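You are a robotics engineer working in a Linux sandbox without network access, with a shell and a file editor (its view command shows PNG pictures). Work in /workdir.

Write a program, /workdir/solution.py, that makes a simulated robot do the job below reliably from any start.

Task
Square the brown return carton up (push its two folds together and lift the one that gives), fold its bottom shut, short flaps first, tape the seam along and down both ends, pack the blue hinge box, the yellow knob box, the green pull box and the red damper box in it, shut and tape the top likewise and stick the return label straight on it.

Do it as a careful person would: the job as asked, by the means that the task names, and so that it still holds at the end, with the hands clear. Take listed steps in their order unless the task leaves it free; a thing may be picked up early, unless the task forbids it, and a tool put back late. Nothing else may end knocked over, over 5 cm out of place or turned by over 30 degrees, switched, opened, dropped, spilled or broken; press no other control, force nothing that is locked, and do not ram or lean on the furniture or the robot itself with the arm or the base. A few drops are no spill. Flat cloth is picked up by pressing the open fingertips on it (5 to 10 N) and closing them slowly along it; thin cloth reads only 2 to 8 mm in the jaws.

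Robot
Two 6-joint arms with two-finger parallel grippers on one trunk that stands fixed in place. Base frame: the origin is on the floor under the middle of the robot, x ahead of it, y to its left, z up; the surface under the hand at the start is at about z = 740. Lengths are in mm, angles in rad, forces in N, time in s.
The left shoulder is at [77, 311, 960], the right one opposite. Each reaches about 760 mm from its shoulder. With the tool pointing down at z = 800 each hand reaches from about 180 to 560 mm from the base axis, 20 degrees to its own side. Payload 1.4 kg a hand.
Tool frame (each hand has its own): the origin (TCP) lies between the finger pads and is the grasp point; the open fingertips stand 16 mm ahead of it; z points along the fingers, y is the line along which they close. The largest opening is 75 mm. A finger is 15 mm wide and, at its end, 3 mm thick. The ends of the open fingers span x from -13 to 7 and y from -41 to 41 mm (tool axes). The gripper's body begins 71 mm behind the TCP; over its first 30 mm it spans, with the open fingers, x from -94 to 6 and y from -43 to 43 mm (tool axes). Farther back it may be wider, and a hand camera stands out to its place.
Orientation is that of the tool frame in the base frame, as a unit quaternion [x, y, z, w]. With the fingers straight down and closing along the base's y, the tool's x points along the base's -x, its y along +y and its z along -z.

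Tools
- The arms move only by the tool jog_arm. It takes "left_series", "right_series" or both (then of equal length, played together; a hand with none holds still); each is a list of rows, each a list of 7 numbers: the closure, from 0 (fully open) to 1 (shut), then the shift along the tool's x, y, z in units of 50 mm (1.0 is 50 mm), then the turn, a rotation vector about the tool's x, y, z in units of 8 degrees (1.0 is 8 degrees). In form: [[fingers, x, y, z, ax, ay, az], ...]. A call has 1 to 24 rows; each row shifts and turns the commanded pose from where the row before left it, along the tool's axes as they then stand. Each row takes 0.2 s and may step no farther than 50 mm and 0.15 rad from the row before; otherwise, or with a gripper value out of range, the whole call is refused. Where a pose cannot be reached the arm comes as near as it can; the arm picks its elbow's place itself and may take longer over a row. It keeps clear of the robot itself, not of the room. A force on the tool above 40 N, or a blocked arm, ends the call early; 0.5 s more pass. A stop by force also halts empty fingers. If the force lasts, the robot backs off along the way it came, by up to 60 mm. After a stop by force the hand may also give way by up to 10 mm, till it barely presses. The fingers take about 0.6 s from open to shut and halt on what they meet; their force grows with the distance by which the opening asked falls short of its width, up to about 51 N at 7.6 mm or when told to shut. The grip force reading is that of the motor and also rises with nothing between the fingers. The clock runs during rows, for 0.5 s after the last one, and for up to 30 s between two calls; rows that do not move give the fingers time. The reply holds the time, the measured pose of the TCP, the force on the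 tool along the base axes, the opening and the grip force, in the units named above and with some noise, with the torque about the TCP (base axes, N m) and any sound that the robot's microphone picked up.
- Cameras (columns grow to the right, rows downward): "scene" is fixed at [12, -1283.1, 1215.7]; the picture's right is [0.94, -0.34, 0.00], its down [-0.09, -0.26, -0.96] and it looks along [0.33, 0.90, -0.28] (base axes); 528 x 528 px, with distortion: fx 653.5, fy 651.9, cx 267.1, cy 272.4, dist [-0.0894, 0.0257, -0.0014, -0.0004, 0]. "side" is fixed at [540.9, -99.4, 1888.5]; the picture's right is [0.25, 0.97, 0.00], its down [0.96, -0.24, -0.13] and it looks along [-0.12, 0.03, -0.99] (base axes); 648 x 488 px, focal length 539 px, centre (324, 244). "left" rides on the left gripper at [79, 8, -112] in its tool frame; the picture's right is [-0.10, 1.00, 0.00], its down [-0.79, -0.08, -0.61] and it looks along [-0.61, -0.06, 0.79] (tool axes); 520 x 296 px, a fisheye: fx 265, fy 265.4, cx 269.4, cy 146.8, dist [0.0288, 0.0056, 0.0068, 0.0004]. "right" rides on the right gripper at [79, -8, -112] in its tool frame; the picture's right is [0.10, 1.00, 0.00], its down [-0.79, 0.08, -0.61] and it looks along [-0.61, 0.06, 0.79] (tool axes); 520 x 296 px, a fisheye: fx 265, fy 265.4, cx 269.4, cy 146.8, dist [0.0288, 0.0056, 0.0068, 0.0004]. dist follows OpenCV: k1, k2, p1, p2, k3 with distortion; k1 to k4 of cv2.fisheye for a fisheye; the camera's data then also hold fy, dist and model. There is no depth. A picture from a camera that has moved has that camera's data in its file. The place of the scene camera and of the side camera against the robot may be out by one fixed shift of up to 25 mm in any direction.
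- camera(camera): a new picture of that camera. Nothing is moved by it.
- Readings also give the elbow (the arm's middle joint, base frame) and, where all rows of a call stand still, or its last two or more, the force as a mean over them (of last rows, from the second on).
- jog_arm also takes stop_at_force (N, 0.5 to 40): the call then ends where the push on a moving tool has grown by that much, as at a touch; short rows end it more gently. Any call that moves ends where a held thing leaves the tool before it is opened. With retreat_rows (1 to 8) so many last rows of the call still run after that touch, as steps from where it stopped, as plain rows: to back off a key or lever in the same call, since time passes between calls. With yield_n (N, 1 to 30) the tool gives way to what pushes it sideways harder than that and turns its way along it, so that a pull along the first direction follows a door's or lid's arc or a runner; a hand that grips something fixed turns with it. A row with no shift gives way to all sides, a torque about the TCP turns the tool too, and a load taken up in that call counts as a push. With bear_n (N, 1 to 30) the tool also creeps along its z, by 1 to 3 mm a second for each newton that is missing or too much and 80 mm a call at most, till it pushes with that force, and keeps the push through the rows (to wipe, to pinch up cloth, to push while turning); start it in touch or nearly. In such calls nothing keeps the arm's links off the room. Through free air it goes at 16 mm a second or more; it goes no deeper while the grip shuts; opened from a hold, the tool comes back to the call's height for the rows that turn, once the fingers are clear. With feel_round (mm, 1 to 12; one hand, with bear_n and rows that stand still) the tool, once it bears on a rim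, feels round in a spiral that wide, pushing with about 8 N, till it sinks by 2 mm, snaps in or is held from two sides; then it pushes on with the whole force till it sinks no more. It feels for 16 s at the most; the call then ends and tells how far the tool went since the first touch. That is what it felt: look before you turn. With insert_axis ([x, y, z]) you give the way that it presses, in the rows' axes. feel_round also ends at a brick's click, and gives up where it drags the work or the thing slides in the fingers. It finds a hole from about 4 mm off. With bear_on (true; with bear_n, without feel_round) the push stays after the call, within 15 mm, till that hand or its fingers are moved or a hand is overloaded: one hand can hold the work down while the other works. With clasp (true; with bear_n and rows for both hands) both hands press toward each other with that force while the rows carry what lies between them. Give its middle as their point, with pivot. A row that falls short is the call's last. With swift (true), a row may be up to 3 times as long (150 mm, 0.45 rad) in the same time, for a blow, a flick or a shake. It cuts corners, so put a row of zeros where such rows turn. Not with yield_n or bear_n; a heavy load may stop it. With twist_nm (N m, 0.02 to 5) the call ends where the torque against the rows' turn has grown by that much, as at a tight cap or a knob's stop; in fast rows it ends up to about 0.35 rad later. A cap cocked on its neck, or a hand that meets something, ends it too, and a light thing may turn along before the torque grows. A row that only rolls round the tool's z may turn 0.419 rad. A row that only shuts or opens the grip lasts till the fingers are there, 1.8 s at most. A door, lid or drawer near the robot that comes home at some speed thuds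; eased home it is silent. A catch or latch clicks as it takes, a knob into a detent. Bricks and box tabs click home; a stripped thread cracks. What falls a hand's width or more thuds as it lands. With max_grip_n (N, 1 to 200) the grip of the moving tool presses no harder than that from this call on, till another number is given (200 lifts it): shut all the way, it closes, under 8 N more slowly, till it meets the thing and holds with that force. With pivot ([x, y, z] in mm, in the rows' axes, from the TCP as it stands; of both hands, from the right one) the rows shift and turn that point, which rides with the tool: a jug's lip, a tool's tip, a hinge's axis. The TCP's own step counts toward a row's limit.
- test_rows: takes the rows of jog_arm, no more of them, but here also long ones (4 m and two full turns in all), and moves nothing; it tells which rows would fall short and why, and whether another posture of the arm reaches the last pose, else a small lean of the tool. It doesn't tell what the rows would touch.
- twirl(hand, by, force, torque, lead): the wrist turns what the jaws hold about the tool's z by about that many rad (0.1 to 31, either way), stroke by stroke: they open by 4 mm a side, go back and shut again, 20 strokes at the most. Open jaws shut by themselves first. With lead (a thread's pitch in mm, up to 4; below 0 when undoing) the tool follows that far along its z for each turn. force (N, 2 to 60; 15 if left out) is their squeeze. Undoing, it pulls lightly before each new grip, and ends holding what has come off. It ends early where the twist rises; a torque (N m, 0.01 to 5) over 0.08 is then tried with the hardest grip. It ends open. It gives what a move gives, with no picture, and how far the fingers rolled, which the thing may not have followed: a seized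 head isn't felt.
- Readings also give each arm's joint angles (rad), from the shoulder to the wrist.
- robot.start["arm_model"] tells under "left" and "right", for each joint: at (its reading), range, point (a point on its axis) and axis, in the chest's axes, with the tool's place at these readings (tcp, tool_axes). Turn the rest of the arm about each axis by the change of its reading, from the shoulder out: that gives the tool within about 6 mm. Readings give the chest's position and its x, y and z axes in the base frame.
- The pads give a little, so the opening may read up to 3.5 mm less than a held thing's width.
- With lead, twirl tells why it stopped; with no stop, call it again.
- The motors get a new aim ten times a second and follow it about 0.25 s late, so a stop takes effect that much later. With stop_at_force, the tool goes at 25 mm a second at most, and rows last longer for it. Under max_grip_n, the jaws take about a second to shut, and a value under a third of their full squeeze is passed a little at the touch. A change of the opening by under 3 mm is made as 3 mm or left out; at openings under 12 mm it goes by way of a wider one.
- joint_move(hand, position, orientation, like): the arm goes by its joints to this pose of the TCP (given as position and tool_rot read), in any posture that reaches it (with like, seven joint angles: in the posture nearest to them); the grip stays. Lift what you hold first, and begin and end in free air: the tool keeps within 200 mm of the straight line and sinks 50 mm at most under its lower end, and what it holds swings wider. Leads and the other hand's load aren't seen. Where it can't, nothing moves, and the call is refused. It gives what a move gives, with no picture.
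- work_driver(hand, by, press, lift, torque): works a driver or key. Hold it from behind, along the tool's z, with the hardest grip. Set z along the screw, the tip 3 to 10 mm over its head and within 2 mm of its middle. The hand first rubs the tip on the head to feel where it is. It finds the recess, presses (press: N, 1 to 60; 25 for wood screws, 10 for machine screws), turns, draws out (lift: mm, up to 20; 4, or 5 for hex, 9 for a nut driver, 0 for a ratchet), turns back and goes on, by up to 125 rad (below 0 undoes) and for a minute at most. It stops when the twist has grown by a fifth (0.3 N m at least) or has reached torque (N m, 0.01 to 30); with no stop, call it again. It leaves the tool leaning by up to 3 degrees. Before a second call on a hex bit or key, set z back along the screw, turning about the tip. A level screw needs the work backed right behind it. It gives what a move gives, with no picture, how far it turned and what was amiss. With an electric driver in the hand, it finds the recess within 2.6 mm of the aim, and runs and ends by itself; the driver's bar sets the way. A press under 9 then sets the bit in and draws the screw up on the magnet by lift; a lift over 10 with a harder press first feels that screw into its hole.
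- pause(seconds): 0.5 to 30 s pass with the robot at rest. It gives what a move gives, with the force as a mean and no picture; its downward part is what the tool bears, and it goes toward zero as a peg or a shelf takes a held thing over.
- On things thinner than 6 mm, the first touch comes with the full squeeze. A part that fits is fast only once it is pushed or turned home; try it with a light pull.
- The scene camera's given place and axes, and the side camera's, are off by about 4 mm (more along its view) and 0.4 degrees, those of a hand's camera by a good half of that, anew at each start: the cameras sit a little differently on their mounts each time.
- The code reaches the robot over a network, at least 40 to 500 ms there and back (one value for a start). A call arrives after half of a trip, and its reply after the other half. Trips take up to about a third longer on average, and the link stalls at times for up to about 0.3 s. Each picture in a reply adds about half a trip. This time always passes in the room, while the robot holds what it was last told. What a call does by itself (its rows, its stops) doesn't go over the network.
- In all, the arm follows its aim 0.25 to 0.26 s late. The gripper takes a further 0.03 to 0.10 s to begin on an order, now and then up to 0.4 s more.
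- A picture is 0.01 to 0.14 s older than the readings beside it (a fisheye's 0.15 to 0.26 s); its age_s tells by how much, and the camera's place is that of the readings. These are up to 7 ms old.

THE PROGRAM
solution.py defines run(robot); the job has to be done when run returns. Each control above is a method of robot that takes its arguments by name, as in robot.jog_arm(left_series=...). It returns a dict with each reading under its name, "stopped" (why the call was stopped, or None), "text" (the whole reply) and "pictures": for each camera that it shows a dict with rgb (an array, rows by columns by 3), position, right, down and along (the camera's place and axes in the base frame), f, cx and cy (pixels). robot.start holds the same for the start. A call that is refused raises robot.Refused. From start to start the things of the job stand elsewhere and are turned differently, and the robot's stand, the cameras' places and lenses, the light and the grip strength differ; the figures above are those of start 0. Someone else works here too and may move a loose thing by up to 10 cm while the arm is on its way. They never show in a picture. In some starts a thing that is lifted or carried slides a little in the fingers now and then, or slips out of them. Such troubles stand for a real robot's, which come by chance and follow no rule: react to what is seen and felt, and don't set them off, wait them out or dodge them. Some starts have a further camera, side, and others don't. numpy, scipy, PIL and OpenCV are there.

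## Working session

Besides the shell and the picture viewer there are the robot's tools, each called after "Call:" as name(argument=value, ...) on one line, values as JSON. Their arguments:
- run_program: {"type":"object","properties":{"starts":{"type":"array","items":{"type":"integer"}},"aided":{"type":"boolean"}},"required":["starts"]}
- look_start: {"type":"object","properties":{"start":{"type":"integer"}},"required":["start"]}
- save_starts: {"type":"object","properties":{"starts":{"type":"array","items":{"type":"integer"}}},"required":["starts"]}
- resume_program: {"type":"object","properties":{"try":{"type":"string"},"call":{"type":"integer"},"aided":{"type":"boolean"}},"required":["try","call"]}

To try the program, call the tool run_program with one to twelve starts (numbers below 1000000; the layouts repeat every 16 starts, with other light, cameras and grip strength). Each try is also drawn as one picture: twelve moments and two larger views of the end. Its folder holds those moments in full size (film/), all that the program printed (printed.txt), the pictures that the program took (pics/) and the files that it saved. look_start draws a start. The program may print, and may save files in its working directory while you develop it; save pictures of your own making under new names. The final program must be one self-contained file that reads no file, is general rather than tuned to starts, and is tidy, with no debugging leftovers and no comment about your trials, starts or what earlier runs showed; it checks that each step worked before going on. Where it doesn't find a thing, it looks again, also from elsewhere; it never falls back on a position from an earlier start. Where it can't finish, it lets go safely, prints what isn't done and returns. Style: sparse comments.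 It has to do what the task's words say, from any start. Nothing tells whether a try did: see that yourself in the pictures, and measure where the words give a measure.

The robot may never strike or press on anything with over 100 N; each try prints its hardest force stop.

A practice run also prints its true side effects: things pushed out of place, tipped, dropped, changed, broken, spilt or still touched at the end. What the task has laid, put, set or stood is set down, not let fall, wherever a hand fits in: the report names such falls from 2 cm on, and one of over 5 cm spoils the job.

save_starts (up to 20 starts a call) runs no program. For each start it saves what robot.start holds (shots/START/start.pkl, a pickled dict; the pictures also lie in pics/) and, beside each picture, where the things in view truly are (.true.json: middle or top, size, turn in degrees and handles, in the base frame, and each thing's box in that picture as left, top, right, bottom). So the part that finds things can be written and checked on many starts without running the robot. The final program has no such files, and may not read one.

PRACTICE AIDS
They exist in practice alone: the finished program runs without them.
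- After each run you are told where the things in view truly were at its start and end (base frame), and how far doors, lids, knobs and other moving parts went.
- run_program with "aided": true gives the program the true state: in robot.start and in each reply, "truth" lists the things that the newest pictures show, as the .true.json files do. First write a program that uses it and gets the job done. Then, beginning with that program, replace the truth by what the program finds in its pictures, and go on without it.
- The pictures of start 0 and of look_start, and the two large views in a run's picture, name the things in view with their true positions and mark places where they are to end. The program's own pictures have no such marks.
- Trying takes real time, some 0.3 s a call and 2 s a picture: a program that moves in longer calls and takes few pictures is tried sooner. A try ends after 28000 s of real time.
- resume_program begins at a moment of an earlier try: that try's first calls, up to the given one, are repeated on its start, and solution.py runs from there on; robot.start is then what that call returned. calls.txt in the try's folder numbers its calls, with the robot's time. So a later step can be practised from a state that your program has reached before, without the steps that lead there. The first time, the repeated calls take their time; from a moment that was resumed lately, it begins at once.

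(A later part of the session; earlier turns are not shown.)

```bash
cd /workdir && cat src/a_geom.py src/b_arm.py src/c_rig.py
```

```text
"""Sets up, packs, tapes and labels the return carton. Lengths in mm, angles in degrees unless they are joints."""
import re
from collections import namedtuple
from contextlib import suppress
from functools import cached_property, partial
from heapq import heappop, heappush
from itertools import combinations, groupby, islice, product

import cv2
import numpy as np
from scipy.sparse import csr_matrix
from scipy.spatial.distance import cdist
from scipy.spatial.transform import Rotation

X, Y, Z = np.eye(3)
NONE = np.zeros(3)
rad, deg, norm = np.radians, np.degrees, np.linalg.norm


class Trouble(Exception):
    """A step did not go as planned."""


class Miss(Trouble):
    """The hand does not have the thing that it should."""


# ---------------------------------------------------------------- geometry

def vec(*a):
    return np.array(a, float)


def unit(v):
    return v / (norm(v, axis=-1, keepdims=True) + 1e-12)


def sin(a):
    return np.sin(rad(a))


def cos(a):
    return np.cos(rad(a))


def wrap(a, period=360):
    return (a + period / 2) % period - period / 2


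def heading(v):
    return deg(np.arctan2(v[1], v[0]))


def spin(v):
    return Rotation.from_rotvec(v).as_matrix()


def turn(axis, angle):
    return spin(axis * rad(angle))


def rotvec(R):
    return Rotation.from_matrix(R).as_rotvec()


def frame(z, x):
    z = unit(z)
    x = unit(x - z * (z @ x))
    return np.c_[x, np.cross(z, x), z]


def down(yaw=0, lean=0, side=0):
    """Fingers down; lean tips them toward yaw, side to the left of it."""
    return turn(Z, yaw) @ turn(X, side) @ turn(Y, -lean) @ np.diag([-1., 1, -1])


class Place(namedtuple('Place', 'p R')):
    """A frame; calling it turns own coordinates into base coordinates."""

    def __call__(self, *a):
        return self.p + np.asarray(a[0] if len(a) == 1 else a, float) @ self.R.T

    def local(self, points):
        return (points - self.p) @ self.R

    def block(self, low, high):
        low, high = vec(*low), vec(*high)
        return Place(self((low + high) / 2), self.R), (high - low) / 2

    @property
    def yaw(self):
        return heading(self.R[:, 0])


def place(x, y, z, yaw=0):
    return Place(vec(x, y, z), turn(Z, yaw))


def distance(points, block):
    middle, half = block
    d = np.abs(middle.local(points)) - half
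    return norm(np.maximum(d, 0), axis=-1) + np.minimum(d.max(-1), 0)


class Aim(namedtuple('Aim', 'point R at force torque', defaults=(NONE, NONE, NONE))):
    """The tool's point `at` is to be at `point` and exert `force` there."""

    @property
    def tcp(self):
        return self.point - self.R @ self.at

    def by(self, shift):
        return self._replace(point=self.point + shift)

    def back(self, way):
        return self.by(-way * self.R[:, 2])

    def carried(self, old, new):
        return self._replace(point=new(old.local(self.point)), R=new.R @ old.R.T @ self.R)

    def push(self, force, torque=NONE):
        return self._replace(force=force, torque=torque)

    def about(self, at):
        lever = self.R @ (self.at - at)
        return Aim(self.point - lever, self.R, at, self.force, self.torque + np.cross(lever, self.force) / 1000)


def between(a, b, step, swing, n=0):
    a = a.about(b.at)
    r = rotvec(b.R @ a.R.T)
    n = n or int(max(norm(b.point - a.point) / step, deg(norm(r)) / swing, norm(b.force - a.force) / 2) - 1e-6) + 1
    return [Aim(a.point + t * (b.point - a.point), spin(t * r) @ a.R, b.at, a.force + t * (b.force - a.force),
                a.torque + t * (b.torque - a.torque)) for t in np.arange(1, n + 1) / n]


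def shortest(nodes, scale, clear):
    """A way from the first node to the second; scale turns their units into checked steps."""
    cost = cdist(nodes * scale, nodes * scale) + 2
    queue, reached = [(0, 0, [0, 0])], set()
    for _ in range(4000):
        if not queue:
            break
        _, length, path = heappop(queue)
        a, b = path[-2:]
        if b in reached or not clear(np.linspace(nodes[a], nodes[b], int(cost[a, b]))).all():
            continue
        if b == 1:
            return nodes[path[1:]]
        reached.add(b)
        for c in set(range(len(nodes))) - reached:
            heappush(queue, (length + cost[b, c] + cost[c, 1], length + cost[b, c], path + [c]))
    return None


def ramp(*rows, step):
    """Rows filled in so that no column changes by more than its step."""
    rows = vec(*rows)
    return [row for a, b in zip(rows, rows[1:])
            for row in np.linspace(a, b, int(np.max(np.abs(b - a) / step) - 1e-6) + 2)[1:]]


def choose(options, rate, enough, least, what):
    """The first option that is good enough, or else the best."""
    best, mark = None, least
    for option in options:
        value = rate(option)
        if value >= enough:
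            return option
        if value > mark:
            best, mark = option, value
    if best is None:
        raise Trouble(f'no room or reach {what}')
    return best


# ---------------------------------------------------------------- the arms

UPPER, FORE, WRIST, CRANK = 264, 252.2, 74.1, rad(13.76)
ROLL_POINT = vec(-44, 0, -166.3)
RANGE = rad(vec([-148, 173], [-88, 118], [2, 175], [-88, 88], [2, 178], [-118, 118]))
STIFFNESS = vec(80, 80, 80, 10, 10, 10)
BACKLASH = rad(vec(.25, .45, .52, .45, .45, .43))
FLEX = rad(vec(0, .04, .04, .33, .6, 0))
TIP = vec(0, 0, 15)
OPENING = 75
FINGER_ENDS = range(9, 15)
TABLE = 740

Chain = namedtuple('Chain', 'p R points axes')


class Arm:
    def __init__(self, name, reading):
        self.name, self.sign = name, 1 if name == 'left' else -1
        self.base = vec(*reading['chest position']) + vec(60, 300 * self.sign, 0)
        self.lens = vec(79, 8 * self.sign, -112)
        self.closure, self.adrift, self.pull = 0., False, NONE
        self.tune(np.zeros(21))
        self.hold()
        self.read(reading)
        self.rebase()

    def tune(self, faults):
        self.faults = faults
        self.offset, self.mount, self.optics, tilt, shift = np.split(faults, (6, 12, 16, 18))
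        self.seat = Place(self.base + shift, spin(np.r_[tilt, 0]))

    def hold(self, weight=0, centre=NONE, balls=()):
        self.weight, self.centre, self.balls = weight, centre, np.reshape(balls, (-1, 4))
        self.laden = weight > 0

    def read(self, reading):
        key = self.name + '_'
        self.told = Place(vec(*reading[key + 'position']), Rotation.from_quat(reading[key + 'tool_rot']).as_matrix())
        self.told_q = vec(*reading[key + 'joint angles'])[[0, 1, 3, 4, 5, 6]]
        if self.name == 'left':
            self.told_q = self.told_q * vec(-1, 1, 1, 1, -1, -1) + vec(0, 0, 0, 0, np.pi, 0)
        self.opening, self.force = reading[key + 'opening'], vec(*reading[key + 'wrist_force'])

    def rebase(self):
        self.sent, self.aim, self.aim_q, self.play = self.told, Aim(*self.pose), self.q, np.zeros(6)

    def chain(self, q, told=False):
        seat = Place(self.base, np.eye(3)) if told else self.seat
        q, (ahead, left, up) = np.moveaxis(q, -1, 0)[..., None], seat.R.T
        out, across = np.cos(q[0]) * ahead + np.sin(q[0]) * left, np.cos(q[0]) * left - np.sin(q[0]) * ahead
        upper, fore, wrist = (np.sin(a) * out + np.cos(a) * up for a in (q[1], q[1] + q[2] - CRANK, q[1] + q[2] + q[3]))
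        points = np.cumsum([seat.p + 0 * out, 20 * out, UPPER * upper, FORE * fore, WRIST * wrist, 0 * out], 0)
        below = np.cross(across, wrist)
        z, flank = np.sin(q[4]) * wrist + np.cos(q[4]) * across, np.sin(q[4]) * across - np.cos(q[4]) * wrist
        R = np.stack([np.cos(q[5]) * below + np.sin(q[5]) * flank, np.cos(q[5]) * flank - np.sin(q[5]) * below, z], -1)
        axes = np.stack([up + 0 * out, across, across, across, below, z], -2)
        return Chain(points[5] - R @ ROLL_POINT, R, np.moveaxis(points, 0, -2), axes)

    def joints(self, aim):
        w = self.seat.local(aim.tcp + aim.R @ ROLL_POINT)
        q0 = np.arctan2(w[1], w[0])
        c, s = np.cos(q0), np.sin(q0)
        L = vec([c, s, 0], [-s, c, 0], [0, 0, 1]) @ self.seat.R.T @ aim.R
        pitch = np.arctan2(-L[2, 2], L[0, 2])
        out, up = np.hypot(w[0], w[1]) - 20 - WRIST * np.cos(pitch), w[2] + WRIST * np.sin(pitch)
        d = np.hypot(out, up)
        lift, bend = np.arccos(np.clip([(d ** 2 + UPPER ** 2 - FORE ** 2) / (2 * d * UPPER),
                                        (d ** 2 - UPPER ** 2 - FORE ** 2) / (2 * UPPER * FORE)], -1, 1))
        q1, q2 = np.arctan2(out, up) - lift, bend + CRANK
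        below = vec(-np.sin(pitch), 0, -np.cos(pitch)) @ L
        return vec(q0, q1, q2, wrap(pitch + np.pi / 2 - q1 - q2, 2 * np.pi), np.arccos(np.clip(L[1, 2], -1, 1)),
                   np.arctan2(-below[1], below[0]))

    def leeway(self, q):
        """Degrees left to a joint's end, a straight elbow or a locked wrist."""
        q = q - self.offset
        limits = RANGE + rad(vec([0, 0], [0, 0], [20, 0], [0, 0], [6, -6], [0, 0]))
        return deg(np.minimum(q - limits[:, 0], limits[:, 1] - q)).min(-1)

    def reach(self, *aims):
        return min(self.leeway(self.joints(a)) for a in aims)

    def levers(self, chain, point):
        return np.cross(chain.axes, point - chain.points)

    def bearing(self, chain):
        return self.levers(chain, chain.p + chain.R @ self.centre)[:, 2] * self.weight / 1000

    def sag(self, aim):
        chain = self.chain(self.joints(aim))
        return norm(self.bearing(chain) / STIFFNESS @ self.levers(chain, chain.p))

    def error(self, q):
        """True joint angles minus the motors' readings."""
        c = self.chain(q)
        links = [((c.points[1] + c.points[2]) / 2, 13.7, 1), ((c.points[2] + c.points[3]) / 2, 9.8, 2),
                 (c.points[4], 4.9, 3), (c.p + c.R @ vec(-45, 0, -100), 8.8, 5)]
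        own = sum(self.levers(c, p)[:, 2] * weight * (np.arange(6) <= last) for p, weight, last in links) / 1000
        return self.offset - FLEX * (own + self.bearing(c))

    @property
    def q(self):
        return self.told_q + self.error(self.told_q)

    @property
    def pose(self):
        told, true = self.chain(self.told_q, True), self.chain(self.q)
        return Place(self.told.p + true.p - told.p, true.R @ told.R.T @ self.told.R)

    def command(self, aim):
        """The motors' pose that brings the soft, slack arm to aim."""
        q = self.joints(aim)
        change = q - self.aim_q
        most = np.maximum(1, np.abs(self.play) - np.abs(change) / rad(3))
        self.play = np.clip(self.play + change / rad(.25), -most, most)
        self.aim, self.aim_q = aim, q
        c = self.chain(q)
        torque = self.levers(c, aim.point) @ aim.force / 1000 + c.axes @ aim.torque + self.bearing(c)
        q = q - self.error(q) + torque / STIFFNESS + BACKLASH * self.play
        return Place(*self.chain(np.clip(q, RANGE[:, 0] + .005, RANGE[:, 1] - .005), True)[:2])

    def compliance(self, point):
        levers = self.levers(self.chain(self.aim_q), point)
        return levers.T @ (levers / STIFFNESS[:, None]) / 1000

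    def tipped(self, aim, angle):
        """The aim with the tool tipped away from the shoulder, which spares the wrist."""
        return aim._replace(R=turn(turn(Z, heading(aim.point - self.base)) @ Y, -angle) @ aim.R)

    def gaze(self, target, way, R):
        """The aim that has target that far from the camera, in the free part of its picture."""
        return Aim(target, R, self.lens + way * vec(-.45, -.045 * self.sign, .89))

    def body(self, q, closure=None):
        """Centres and radii of balls that cover the arm and what it holds."""
        gap = OPENING / 2 * (1 - (self.closure if closure is None else closure))
        finger = [(0, 2, 10, 6), (-3, 3, -4, 10), (-10, 4, -24, 15), (-8, 6, -52, 15), (-34, 6, -52, 18)]
        hand = [(x, s * min(gap + y, 44 - r), z, r) for x, y, z, r in finger for s in (-1, 1)]
        hand += [(x, y, -92, 22) for x in (-15, -44, -73) for y in (-30, 0, 30)]
        hand += [(-44, 0, -128, 38), (-44, 0, -170, 42), (15, 0, -122, 14), (45, 0, -124, 14), (*self.lens - 9 * Z, 22)]
        hand = np.vstack([hand, self.balls])
        c = self.chain(q)
        shoulder, elbow, wrist = (c.points[..., i, :] for i in (1, 2, 3))
        fore = unit(wrist - elbow)
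        top = np.cross(fore, c.axes[..., 1, :])
        links = [(shoulder + t * (elbow - shoulder), r) for t, r in ((.4, 36), (.7, 36), (1, 48))]
        links += [(elbow + a * fore + b * top, r) for a, b, r in ((10, 55, 48), (80, 40, 40), (135, 28, 32),
                                                                  (190, 15, 36), (FORE, 0, 42))]
        links += [(c.points[..., 4, :] - a * c.axes[..., 4, :], r) for a, r in ((0, 42), (60, 38))]
        centres = c.p[..., None, :] + hand[:, :3] @ np.swapaxes(c.R, -1, -2)
        return np.concatenate([np.stack([p for p, _ in links], -2), centres], -2), np.r_[[r for _, r in links], hand[:, 3]]


class Rig:
    """Moves the arms in true coordinates, round what is known of the room."""

    def __init__(self, robot):
        self.robot = robot
        self.arms = self.left, self.right = Arm('left', robot.start), Arm('right', robot.start)
        self.random = np.random.default_rng(0)
        chest = place(*robot.start['chest position'])
        self.room = {'robot': [chest.block((-150, -440, -190), (160, 440, -102)),
                               chest.block((-85, -40, -100), (-5, 40, 700))],
                     'table': [chest.block((160, -900, -400), (1200, 900, TABLE - chest.p[2]))]}

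    def other(self, arm):
        return self.right if arm is self.left else self.left

    def call(self, control, **args):
        try:
            reply = getattr(self.robot, control)(**args)
        except self.robot.Refused as refusal:
            raise Trouble(f'{control} was refused: {refusal}')
        if 'left_position' in reply:
            for arm in self.arms:
                arm.read(reply)
        return reply

    def wait(self, seconds):
        self.call('pause', seconds=seconds)

    def resync(self, arm):
        """After a stop the motors' aim is not known; this sets it to where the arm is."""
        if arm.adrift:
            told = arm.told
            self.call('joint_move', hand=arm.name, position=told.p.tolist(),
                      orientation=Rotation.from_matrix(told.R).as_quat().tolist())
            arm.sent, arm.adrift = told, False

    def play(self, paths, **options):
        """Runs one list of aims for each arm in step with each other."""
        goals = [{arm: arm.command(path[min(i, len(path) - 1)]) for arm, path in paths.items()}
                 for i in range(max(map(len, paths.values())))]
        before = {arm: arm.sent for arm in self.arms}
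        while goals:
            series, owed = {arm.name + '_series': [] for arm in goals[0]}, []
            while goals and len(owed) < 24:
                owed.append(goals)
                steps = {arm: np.r_[arm.sent.local(to.p) / 50, deg(rotvec(arm.sent.R.T @ to.R)) / 8]
                         for arm, to in goals[0].items()}
                n = int(max(max(norm(step[:3]) / .98, norm(step[3:]) / 1.06) for step in steps.values())) + 1
                for arm, step in steps.items():
                    series[arm.name + '_series'].append([arm.closure, *(step / n).tolist()])
                    arm.sent = Place(arm.sent(step[:3] * 50 / n), arm.sent.R @ spin(rad(step[3:] * 8 / n)))
                goals = goals[n == 1:]
            reply = self.call('jog_arm', **series, **options)
            for arm in self.arms:
                if reply['stopped'] or any(k.startswith(arm.name) and 'out of reach' in k for k in reply):
                    arm.sent, arm.adrift = arm.told, True
            if reply['stopped']:
                let_go = re.search(r'row (\d+) \((\w+) hand\): the held thing left', reply['stopped'])
                if let_go and not getattr(self, let_go[2]).laden:
                    for arm in self.arms:
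                        self.resync(arm)
                    goals = [{**before, **goal} for goal in owed[int(let_go[1]) - 1]]
                    continue
                for arm in self.arms:
                    arm.rebase()
                raise (Miss if let_go else Trouble)(reply['stopped'])

    def move(self, paths, step=40, swing=7.5, **options):
        """Straight lines through the aims; several arms reach their aims together."""
        rows = {arm: [] for arm in paths}
        for i in range(max(map(len, paths.values()))):
            legs = {arm: between((rows[arm] or [arm.aim])[-1], path[min(i, len(path) - 1)], step, swing)
                    for arm, path in paths.items()}
            n = max(map(len, legs.values()))
            for arm, leg in legs.items():
                rows[arm] += between((rows[arm] or [arm.aim])[-1], leg[-1], step, swing, n)
        self.play(rows, **options)

    def go(self, arm, *aims, **options):
        self.move({arm: aims}, **options)

    def grip(self, arm, closure, force=200):
        arm.closure = closure
        self.play({arm: [arm.aim]}, max_grip_n=force)

    def miss(self, arm):
        return arm.aim.point - arm.pose(arm.aim.at)

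    def settle(self, *arms):
        """Takes up the joints' slack in free air."""
        for _ in range(2):
            off = [arm for arm in arms if norm(self.miss(arm)) > 1.2]
            for arm in off:
                e = arm.aim_q - arm.q
                more = np.where(e * arm.play > 0, arm.play + e / BACKLASH, np.sign(e) * .8)
                arm.play = np.clip(np.where(np.abs(e) < rad(.08), arm.play, more), -4, 4)
            if off:
                self.play({arm: [arm.aim] for arm in off})

    def follow(self, paths, free=False, gain=.6, most=12):
        """Aim by aim, with a pull that grows against the miss; if free, only across the aim's force."""
        for i in range(max(map(len, paths.values()))):
            aims = {arm: path[min(i, len(path) - 1)] for arm, path in paths.items()}
            across = {arm: np.linalg.svd([aim.force])[2][1:] if free and aim.force.any() else np.eye(3)
                      for arm, aim in aims.items()}
            pull = {arm: axes.T @ axes @ arm.pull for arm, axes in across.items()}
            self.play({arm: [aim.push(aim.force + pull[arm], aim.torque)] for arm, aim in aims.items()})
            for arm, axes in across.items():
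                give = axes @ arm.compliance(arm.aim.point) @ axes.T + .3 * np.eye(len(axes))
                force = pull[arm] + gain * axes.T @ np.linalg.solve(give, axes @ self.miss(arm))
                arm.pull = force * min(1, most / (norm(force) + 1e-9))

    def gaps(self, arm, q, closure=None, skip=(), partner=None):
        """Room left between each ball of the arm and each obstacle; partner lists the other arm's aims."""
        centres, radii = arm.body(q, closure)
        gaps = [distance(centres, block) for name, blocks in self.room.items() if name not in skip for block in blocks]
        shoulder = norm(centres - arm.base, axis=-1) - 65
        shoulder[..., :2] = 1000
        gaps.append(shoulder)
        other = self.other(arm)
        for posture in [other.q] if partner is None else map(other.joints, partner):
            balls, size = other.body(posture)
            gaps.append((cdist(centres.reshape(-1, 3), balls) - size).min(1).reshape(centres.shape[:-1]))
        return np.stack(gaps, -1) - radii[:, None]

    def ease(self, arm, aims, closure=None, skip=(), partner=(), tips=True):
        """Above 0 where all aims are in reach and clear; larger is more comfortable."""
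        q = np.array([arm.joints(aim) for aim in aims])
        leeway = arm.leeway(q).min()
        if leeway < 0:
            return leeway - 100
        gaps = self.gaps(arm, q, closure, skip, partner)
        return min(2 * leeway, (gaps if tips else np.delete(gaps, FINGER_ENDS, 1)).min())

    def route(self, arm, goal, skip):
        ends = np.array([arm.q, goal])
        for margin, count in ((22, 0), (22, 120), (8, 300)):
            need = self.gaps(arm, ends, skip=skip).min(0)
            need = np.minimum(need, np.r_[[margin] * (need.shape[1] - 1), margin + 25]) - 3

            def clear(q):
                return (self.gaps(arm, q, skip=skip) > need).all((-1, -2))

            nodes = [arm.joints(Aim(*arm.chain(q)[:2]).back(back).by(up * Z))
                     for q in ends for back, up in product((0, 50, 110), (0, 60, 140))]
            spread = self.random.choice([.1, .25, .5], (count, 1)) * vec(1, .7, .7, 1.2, 1.2, 1)
            mixed = ends[0] + np.clip(self.random.uniform(-.4, 1.4, (count, 1)), 0, 1) * (goal - ends[0])
            nodes = np.vstack([nodes, mixed + spread * self.random.normal(size=(count, 6))])
            nodes = np.vstack([ends, nodes[(arm.leeway(nodes) > 2) & clear(nodes)]])
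            path = shortest(nodes, vec(2, 2, 1.5, 1, 1, .7) / .07, clear)
            if path is not None:
                return path
        raise Trouble(f'the {arm.name} arm finds no free way')

    def travel(self, arm, aim, closure=None, skip=(), pace=1., tries=3):
        """Through free air to aim, by whatever way is clear."""
        if arm.reach(aim) < -2:
            raise Trouble(f'a place is out of the {arm.name} arm\'s reach')
        if arm.adrift:
            arm.rebase()
            self.resync(arm)
        arm.closure, arm.pull = arm.closure if closure is None else closure, NONE
        path, rows = self.route(arm, arm.joints(aim), skip), []
        for a, b in zip(path, path[1:]):
            c = arm.chain(np.linspace(a, b, 21))
            rate = max(norm(np.diff(c.p, axis=0), axis=1).max() / 46,
                       norm(np.diff(c.R, axis=0), axis=(1, 2)).max() / .195, np.abs(b - a).max() / 5)
            c = arm.chain(np.linspace(a, b, int(20 * rate / pace) + 2))
            rows += [Aim(p, R) for p, R in zip(c.p, c.R)][0 if rows else 1:]
        try:
            # A far-sagging arm counts as blocked in a long call, so it goes step by step.
            for sagging, part in groupby(rows[:-1] + [aim], lambda row: arm.sag(row) > 44):
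                for some in [[row] for row in part] if sagging else [list(part)]:
                    self.play({arm: some})
        except Trouble as trouble:
            if isinstance(trouble, Miss) or tries == 1 or norm(arm.force) > 15:
                raise
            self.travel(arm, aim, closure, skip, pace / 2, tries - 1)
```

```bash
cd /workdir && cat src/e_things.py src/i_tape.py src/m_work.py
```

```text
# ---------------------------------------------------------------- the things

CARD, FLAP, WALL = 3.5, 76, 101
HALF_W, HALF_L, LEGS, BASE = 78.5, 113.5, FLAP + WALL, WALL + CARD
BOXES = {'green': vec(125, 40, 30), 'blue': vec(100, 55, 38), 'red': vec(70, 45, 28), 'yellow': vec(75, 50, 38)}
FAR, LEFT, NEAR, RIGHT = 0, 90, 180, 270
ROLLER, ROLLER_RADIUS, GUN_WEIGHT, GUN_HEIGHT = vec(141, -50, 0), 12, 5.2, TABLE + 29
GUN_BALLS = vec(*[(x, -17, 0, 22) for x in (-135, -105, -75, -45, -20)], (37, 9, 0, 56), (95, -20, -3, 27),
                (118, -30, 0, 26), (141, -50, 0, 16))


def like(tone, weights):
    return lambda t: np.exp(-(t - tone) ** 2 @ vec(*weights))


def hue(u, v):
    def likeness(t):
        strength = np.clip(4 * (t[..., 1:] @ (u, v) - 1.5 * np.abs(t[..., 1:] @ (v, -u)) - .08), 0, 1)
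        return strength * np.clip(2 * t[..., 0] + 3.2, 0, 1) ** 2
    return likeness


def disc(centre, radius):
    strip = plate((-radius * cos(15), -radius * sin(15), 0), 2 * radius * cos(15) * X, 2 * radius * sin(15) * Y)
    return np.array([place(*centre, yaw)(strip) for yaw in range(0, 180, 30)])


def border(size, width):
    return np.array([plate(s * size / 2, -s * size[i] * np.eye(3)[i], -s * width * np.eye(3)[1 - i])
                     for i, s in product((0, 1), (-1, 1))])


# A thing's shape in its own frame, that frame's height, and how it shows on a map and at its edges.
Look = namedtuple('Look', 'plates z stamp level likeness contrast yaws tries')


def box_look(size, u, v):
    u, v = unit(vec(u, v))
    return Look(solid(-size / 2, size / 2), size[2] / 2, border(size, 4), size[2], hue(u, v), vec(0, u, v) * 5,
                range(0, 180, 15), 12)


FLAT = np.vstack([solid((-111, -123, 4), (35, 123, 9.5)), solid((45, -126.5, 8), (261, 126.5, 12)),
                  solid((-111, -126.5, 0), (110, 126.5, 3.5)), solid((110, -123, 2), (261, 123, 7))])
RED_PARTS = np.vstack([solid((-150, -26.7, -14), (-24, -8.4, 15.4)), disc((37, 9.2, 24), 37)])
LABEL_WHITE = plate((-38, -57, 0), 76 * X, 95.6 * Y)[None]
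BROWN, ON_WOOD = like((-.32, .11, .2), (15, 150, 80)), vec(-2, 3, 3)
LOOKS = {'gun': Look(RED_PARTS, 29, RED_PARTS, 50, hue(.97, -.24), vec(0, 3, -3), range(0, 360, 5), 3),
         'carton': Look(FLAT, 0, FLAT[:12], 8, BROWN, ON_WOOD, range(0, 360, 3), 1),
         'feeder': Look(solid((-57.4, -49.2, 0), (59.4, 56.8, 73)), 0, border(vec(124, 124, 0), 18), 70,
                        lambda t: np.clip(-2 * t[..., 0] - 1.2, 0, 1) * (t[..., 1] < .05), vec(-1.5, -1, -1),
                        range(-130, -45, 10), 9),
         'green': box_look(BOXES['green'], -1, .5), 'blue': box_look(BOXES['blue'], -.67, -.75),
         'red': box_look(BOXES['red'], 1, -.25), 'yellow': box_look(BOXES['yellow'], .03, 1.1)}


def flap(rim, side, angle):
    """The frame on a flap's hinge: x is its outward normal, z runs to its edge."""
    R = rim.R @ turn(Z, side)
    return Place(rim.p + R @ (vec(HALF_L - CARD, 0, -CARD) if side % 180 else vec(HALF_W - CARD, 0, 0)),
                 R @ turn(Y, -angle))


# How the squared carton may be found: the height to its upper hinges, and likely angles of the flaps there.
Stance = namedtuple('Stance', 'height lying shorts longs', defaults=(False, (0,), (0,)))
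SHUT = False, (90,), (90,)


def shell(x, height, lying):
    """The squared carton's plates; x holds x, y, yaw, its shear and the angles of its upper flaps."""
    plates = [plate((-HALF_W, -HALF_L, 0), 2 * HALF_W * X, 2 * HALF_L * Y)] if height == BASE else []
    for side, angle in zip((FAR, LEFT, NEAR, RIGHT), x[4:]):
        out, half = (HALF_L, HALF_W) if side % 180 else (HALF_W, HALF_L)
        plates.append(place(0, 0, 0, side)(plate((out, -half, 0), 2 * half * Y, height * Z)))
        plates.append(flap(place(0, 0, height), side, angle)(plate((CARD, 4 - half, 0), 2 * (half - 4) * Y, FLAP * Z)))
    plates = np.array(plates) @ vec([cos(x[3]), sin(x[3]), 0], Y, Z)
    if lying:
        plates = plates @ turn(Y, 90) + vec((height + FLAP) / 2, 0, HALF_W * cos(x[3]))
    return place(x[0], x[1], TABLE, x[2])(plates)


class GunGrip:
    """A grip on the handle of the lying gun, with the camera toward its nose or its tail."""

    def __init__(self, along, lean, to_nose):
        self.tool = Place(vec(along, -17, -7), down(180 * to_nose, lean))
        self.roller = self.tool.local(ROLLER)
        self.load = GUN_WEIGHT, self.tool.local(vec(-6, -10, 0)), np.c_[self.tool.local(GUN_BALLS[:, :3]), GUN_BALLS[:, 3]]

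    def on(self, gun):
        return Aim(gun(self.tool.p), gun.R @ self.tool.R)

    def rolling(self, top, y, z, steep, facing=0, force=0):
        """The roller at y, z over the seam; it presses down, or to the right as facing grows."""
        R = top.R @ turn(Z, -90) @ turn(Y, steep) @ turn(X, 90) @ self.tool.R
        return Aim(top(0, y, z), R, self.roller, top.R @ vec(0, -sin(facing), -cos(facing)) * force)


TAPING = GunGrip(-56, 4, True)


    # the tape gun

    def take_gun(self, grip):
        right = self.right
        gun = self.find('gun', right)
        aim = grip.on(gun)
        self.travel(right, aim.by(80 * Z), .2)
        self.check_stayed('gun', right)
        self.go(right, aim, step=15)
        self.settle(right)
        self.grip(right, 1)
        self.st('gun', right)
        if abs(right.opening - 22) > 5:
            raise Miss('the gun was missed')
        hub = self.hub()
        right.hold(*grip.load)
        self.put_back = partial(self.lay_gun, grip, gun)
        del self.room['gun']
        self.go(right, aim.by(90 * Z), step=12)
        return hub

    def hub(self):
        """Where the right camera sees the red hub of the held gun."""
        tone = self.look(self.right).tone[:100]
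        return tone[..., 1] - tone[..., 2] > .4

    def lay_gun(self, grip, gun):
        right = self.right
        aim = grip.on(gun)
        self.travel(right, aim.by(70 * Z), pace=.7)
        self.go(right, aim.by(12 * Z), step=20)
        self.go(right, aim.by(-2 * Z), step=4)
        right.hold()
        self.go(right, aim)
        self.grip(right, .2)
        self.go(right, aim.by(80 * Z), step=25)
        self.enter('gun', gun)

    def move_gun(self, gun):
        def work():
            self.take_gun(self.carry_grip)
            self.lay_gun(self.carry_grip, gun)
        self.handle(self.right, 'gun', work)

    def gun_room(self, gun, keep=()):
        """How freely the gun would lie there."""
        balls = gun(GUN_BALLS[:, :3])
        return min(min((distance(balls, b) - GUN_BALLS[:, 3]).min() for b in [*self.blocks('gun'), *keep]),
                   (self.inside_table(balls) + (30, 20, 10, 0, -10, -40, 0, 30, 60)).min())

    def park_gun(self):
        """Lays the gun down turned, clear of the work, so that it can be taken with the camera toward its nose."""
        right = self.right
        self.gun_home = self.gun_home or self.places['gun']
        self.carry_grip = grip = choose([GunGrip(-66, lean, False) for lean in (10, 20, 30)], lambda g: self.ease(
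            right, [g.on(self.gun_home).by(z * Z) for z in (0, 90)], .2, ['gun'], tips=False), 12, -10, 'to take the gun')
        self.tape_spot = choose(TAPE_SPOTS, lambda spot: distance(spot(0, -END - 20, 60), self.room['feeder'][0]), 45, 0, 'to tape')
        keep = [self.tape_spot.block((-105, -135, 0), (150, 260, 200))]

        def rate(gun):
            room = self.gun_room(gun, keep)
            aims = [g.on(gun).by(z * Z) for g in (grip, TAPING) for z in (0, 90)]
            return room - 100 if room < 0 else min(room, self.ease(right, aims, .2, ['gun', 'table']))

        spots = sorted(product(range(200, 560, 10), range(-640, -200, 20), (*range(-140, -20, 10), *range(40, 130, 10))),
                       key=lambda s: norm(vec(*s) - (330, -400, -80)))
        self.gun_park = choose((place(x, y, GUN_HEIGHT, yaw) for x, y, yaw in spots), rate, 18, 2, 'to lay the gun aside')
        self.note('park', self.gun_park.p, self.gun_park.yaw)
        self.move_gun(self.gun_park)

    def roll(self, top, *rows, hold=None):
        """Rolls through rows of y, z, steepness, facing and force; the left hand may hold against it. Tells where it ends."""
        paths = {self.right: [TAPING.rolling(top, *row) for row in ramp(*rows, step=(9, 7, 3, 30, 2.5))]}
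        if hold:
            paths[self.left] = [hold.push(hold.force - .5 * aim.force) for aim in paths[self.right]]
        self.follow(paths, free=True)
        self.note('roller', I(top.local(self.right.pose(TAPING.roller))), I(rows[-1]), self.right.pull, self.left.pull)
        return top.local(self.right.pose(TAPING.roller))

    def start_tape(self, height):
        """Holds the flaps shut and tapes up the right end and onto the seam."""
        left, right = self.arms
        self.stand_at(self.tape_spot, height)
        rim = self.rim(height)

        def raise_gun():
            hub = self.take_gun(TAPING)
            self.travel(right, TAPING.rolling(rim, -220, 200 - height, 70), pace=.7)
            change = (hub ^ self.hub()).sum() / (hub.sum() + 1)
            self.note('hub', hub.sum(), round(change, 2))
            if change > .3:
                self.put_back()
                raise Miss('the gun slid in the fingers')

        self.handle(right, 'gun', raise_gun)

        def flatten(z, force=0):
            return Aim(rim(0, 10, z), rim.R @ down(-90, 45), vec(4, 0, 16), -force * Z)

        self.travel(left, flatten(80), .25)
        self.go(left, flatten(40), flatten(25, 8), step=8)
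        left.closure = .5
        self.go(left, flatten(CARD, 14), flatten(CARD, 18), step=6)
        self.st('flattened', left); self.tell('red tape gun')
        if self.miss(left)[2] < -14:
            self.go(left, flatten(CARD), flatten(80), step=10)
            self.put_back()
            self.fold_long(height)
            raise Trouble('the flaps do not go down')
        self.carton_stands(self.carton, height, CARD)
        top = Place(rim(0, 0, CARD), rim.R)
        self.travel(right, TAPING.rolling(top, -END - 25, -LEG + 30, 80), pace=.7)
        return top

    def first_leg(self, top):
        y = 27 + self.roll(top, (-END - 25, -LEG + 30, 80, -90, 0), (-END - 10, -LEG, 80, -90, 0), (-END - 3, -LEG, 80, -90, 0),
                           (-END, -LEG, 80, -90, 6.5), (-END, -17, 80, -90, 6.5))[1]
        if self.roll(top, (-END, -17, 80, -90, 6.5), (-END, -6, 80, -90, 1), (-END, 16, 80, -90, 0), (y, 16, 78, 0, 0),
                     (y, 13, 78, 0, 0), (y, 12, 78, 0, 12))[2] < -8:
            raise Trouble('the roller slipped off the corner')
        self.roll(top, (y, 12, 78, 0, 12), (-70, 12, 70, 0, 12))

    def tape_seam(self, top):
        left = self.left
        self.go(left, left.aim.push(NONE), left.aim.push(NONE).by(top.R @ vec(0, 60, 40)))
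        self.travel(left, ALOFT, 1)
        self.roll(top, (-70, 12, 70, 0, 12), (20, 12, 55, 0, 11), (HALF_L - 8, 12, 30, 0, 10), (HALF_L - 5, 12, 28, 0, 0),
                  (END, 14, 20, 45, 0), (END + 5, 0, 15, 90, 0))

    def end_tape(self, top):
        """Tapes down the left end while the left hand holds the carton, and cuts."""
        left, right = self.arms

        def way(steep):
            return [TAPING.rolling(top, END, z, steep) for z in (-10, -LEG)]

        low = choose(range(0, 26, 5), lambda steep: self.ease(right, way(steep), skip=['carton']), 8, -8, 'to end the tape')
        self.roll(top, (END + 5, 0, 15, 90, 0), (END + 5, -10, low, 90, 0))
        holds = [Aim(top(x, y, 0), down(yaw, lean, side), vec(3, 0, 16)) for y, yaw, lean, side, x in product(
            (20, -20), (-10, -40), (45, 35, 55), (0, -20), (0, 40))]
        hold = choose(holds, lambda a: min(3 * left.reach(a, a.by(30 * Z)), self.gaps(
            left, left.joints(a.by(-30 * Z)), 1, ['carton'], way(low)).min()), 50, 25, 'to hold the carton')
        self.note('hold', top.local(hold.point), I(hold.R[:, 2] * 100))
        self.travel(left, hold.by(35 * Z))
        self.go(left, hold.by(3 * Z), step=12)
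        self.follow({left: [hold.push(-force * Z) for force in (3, 7, 11, 11)]}, free=True)
        self.st('hold', left); self.tell('red tape gun'); self.call('camera', camera='scene')
        self.roll(top, (END + 5, -10, low, 90, 0), (END, -10, low, 90, 1), (END, -12, low, 90, 7),
                  (END, -LEG, low, 90, 7), (END, -LEG, low, 90, 0), hold=hold.push(-11 * Z))
        self.st('hold', left); self.tell('red tape gun'); self.call('camera', camera='scene')
        self.go(left, hold, hold.by(35 * Z))
        self.travel(left, ALOFT)

    def cut_tape(self, top):
        self.go(self.right, TAPING.rolling(top, END + 6, -LEG, 30), TAPING.rolling(top, END + 25, -LEG + 10, 55),
                TAPING.rolling(top, END + 90, 30, 55), step=15, swing=5)

    def tape(self, height):
        top = self.start_tape(height)
        self.first_leg(top)
        self.tape_seam(top)
        self.end_tape(top)
        self.cut_tape(top)
        self.handle(self.right, 'gun', lambda: 'gun' in self.room or self.lay_gun(TAPING, self.gun_park))
        self.find_carton(Stance(height, *SHUT))

    def return_gun(self):
        self.move_gun(self.gun_home)


    # the whole job

    def steps(self):
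        """Each step's name, its work and, unless the work checks itself, a test of the result."""
        def closing(end, height):
            return [(f'fold the {end} short flaps', lambda: self.fold_short(height), lambda: self.shorts.min() > 35),
                    (f'fold the {end} long flaps', lambda: self.fold_long(height), lambda: self.longs.min() > 45),
                    (f'tape the {end}', lambda: self.tape(height),
                     lambda: self.stance == Stance(height, *SHUT) and self.tape_shown(height) > .75)]

        return [('find the things', self.survey),
                ('lay the tape gun ready', self.park_gun),
                ('square the carton', lambda: self.handle(self.left, 'carton', self.square),
                 lambda: self.stance and abs(self.shear) < 15),
                ('stand it bottom up', lambda: self.stand_up(LEGS, self.tape_spot), lambda: not self.stance.lying),
                *closing('bottom', LEGS),
                ('lay the boxes ready', lambda: self.make_room(PACK_SPOT.block((-100, -130, 0), (100, 170, 1)), True)),
                ('tip the carton over', self.tip_over, lambda: self.stance.lying),
                ('stand it on its bottom', lambda: self.stand_up(BASE, PACK_SPOT), lambda: not self.stance.lying),
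                *[(f'pack the {name} box', partial(self.pack, name)) for name in BOXES],
                *closing('top', BASE),
                ('slide the carton aside', self.last_stand),
                ('put the tape gun back', self.return_gun),
                ('stick the label on', self.stick_label),
                ('take the hands away', lambda: self.rest(*self.arms))]

    def let_go(self):
        """Sets down what the hands hold and draws them clear."""
        for arm in self.arms:
            with suppress(Trouble):
                if arm.adrift:
                    arm.rebase()
                    self.resync(arm)
                if not arm.weight:
                    arm.hold()
                    self.grip(arm, min(arm.closure, max(1 - (arm.opening + 15) / OPENING, 0)))
                if arm.reach(arm.aim.back(50).by(15 * Z)) > 0:
                    self.go(arm, arm.aim.back(50).by(15 * Z), step=12)
        for arm in self.arms:
            with suppress(Trouble):
                if arm.weight:
                    self.put_back()
                self.rest(arm)

    def attempt(self, work, done=None):
        for _ in range(4):
            reason = 'the result does not hold'
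            try:
                work()
                if done is None:
                    return
            except (Trouble, ValueError, np.linalg.LinAlgError) as trouble:
                self.note('TROUBLE', trouble, [f.name for f in __import__('traceback').extract_tb(trouble.__traceback__)][1:7])
                reason = trouble
                self.let_go()
                if self.stance:
                    self.find_carton(self.stance)
            if done and done():
                return
            self.note('AGAIN', reason)
        raise Trouble(reason)

    def work(self):
        steps = self.steps()
        for i, (_, *step) in enumerate(steps):
            try:
                self.attempt(*step)
            except Trouble as trouble:
                print(f'Stopped: {trouble}. Not done: {", ".join(step[0] for step in steps[i:])}.')
                self.stance = None
                with suppress(Trouble):
                    if self.gun_home and norm(self.places['gun'].p - self.gun_home.p) > 20:
                        self.attempt(self.return_gun)
                self.let_go()
                return
        print('The carton is packed, taped and labelled.')


def run(robot):
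    Job(robot).work()
```

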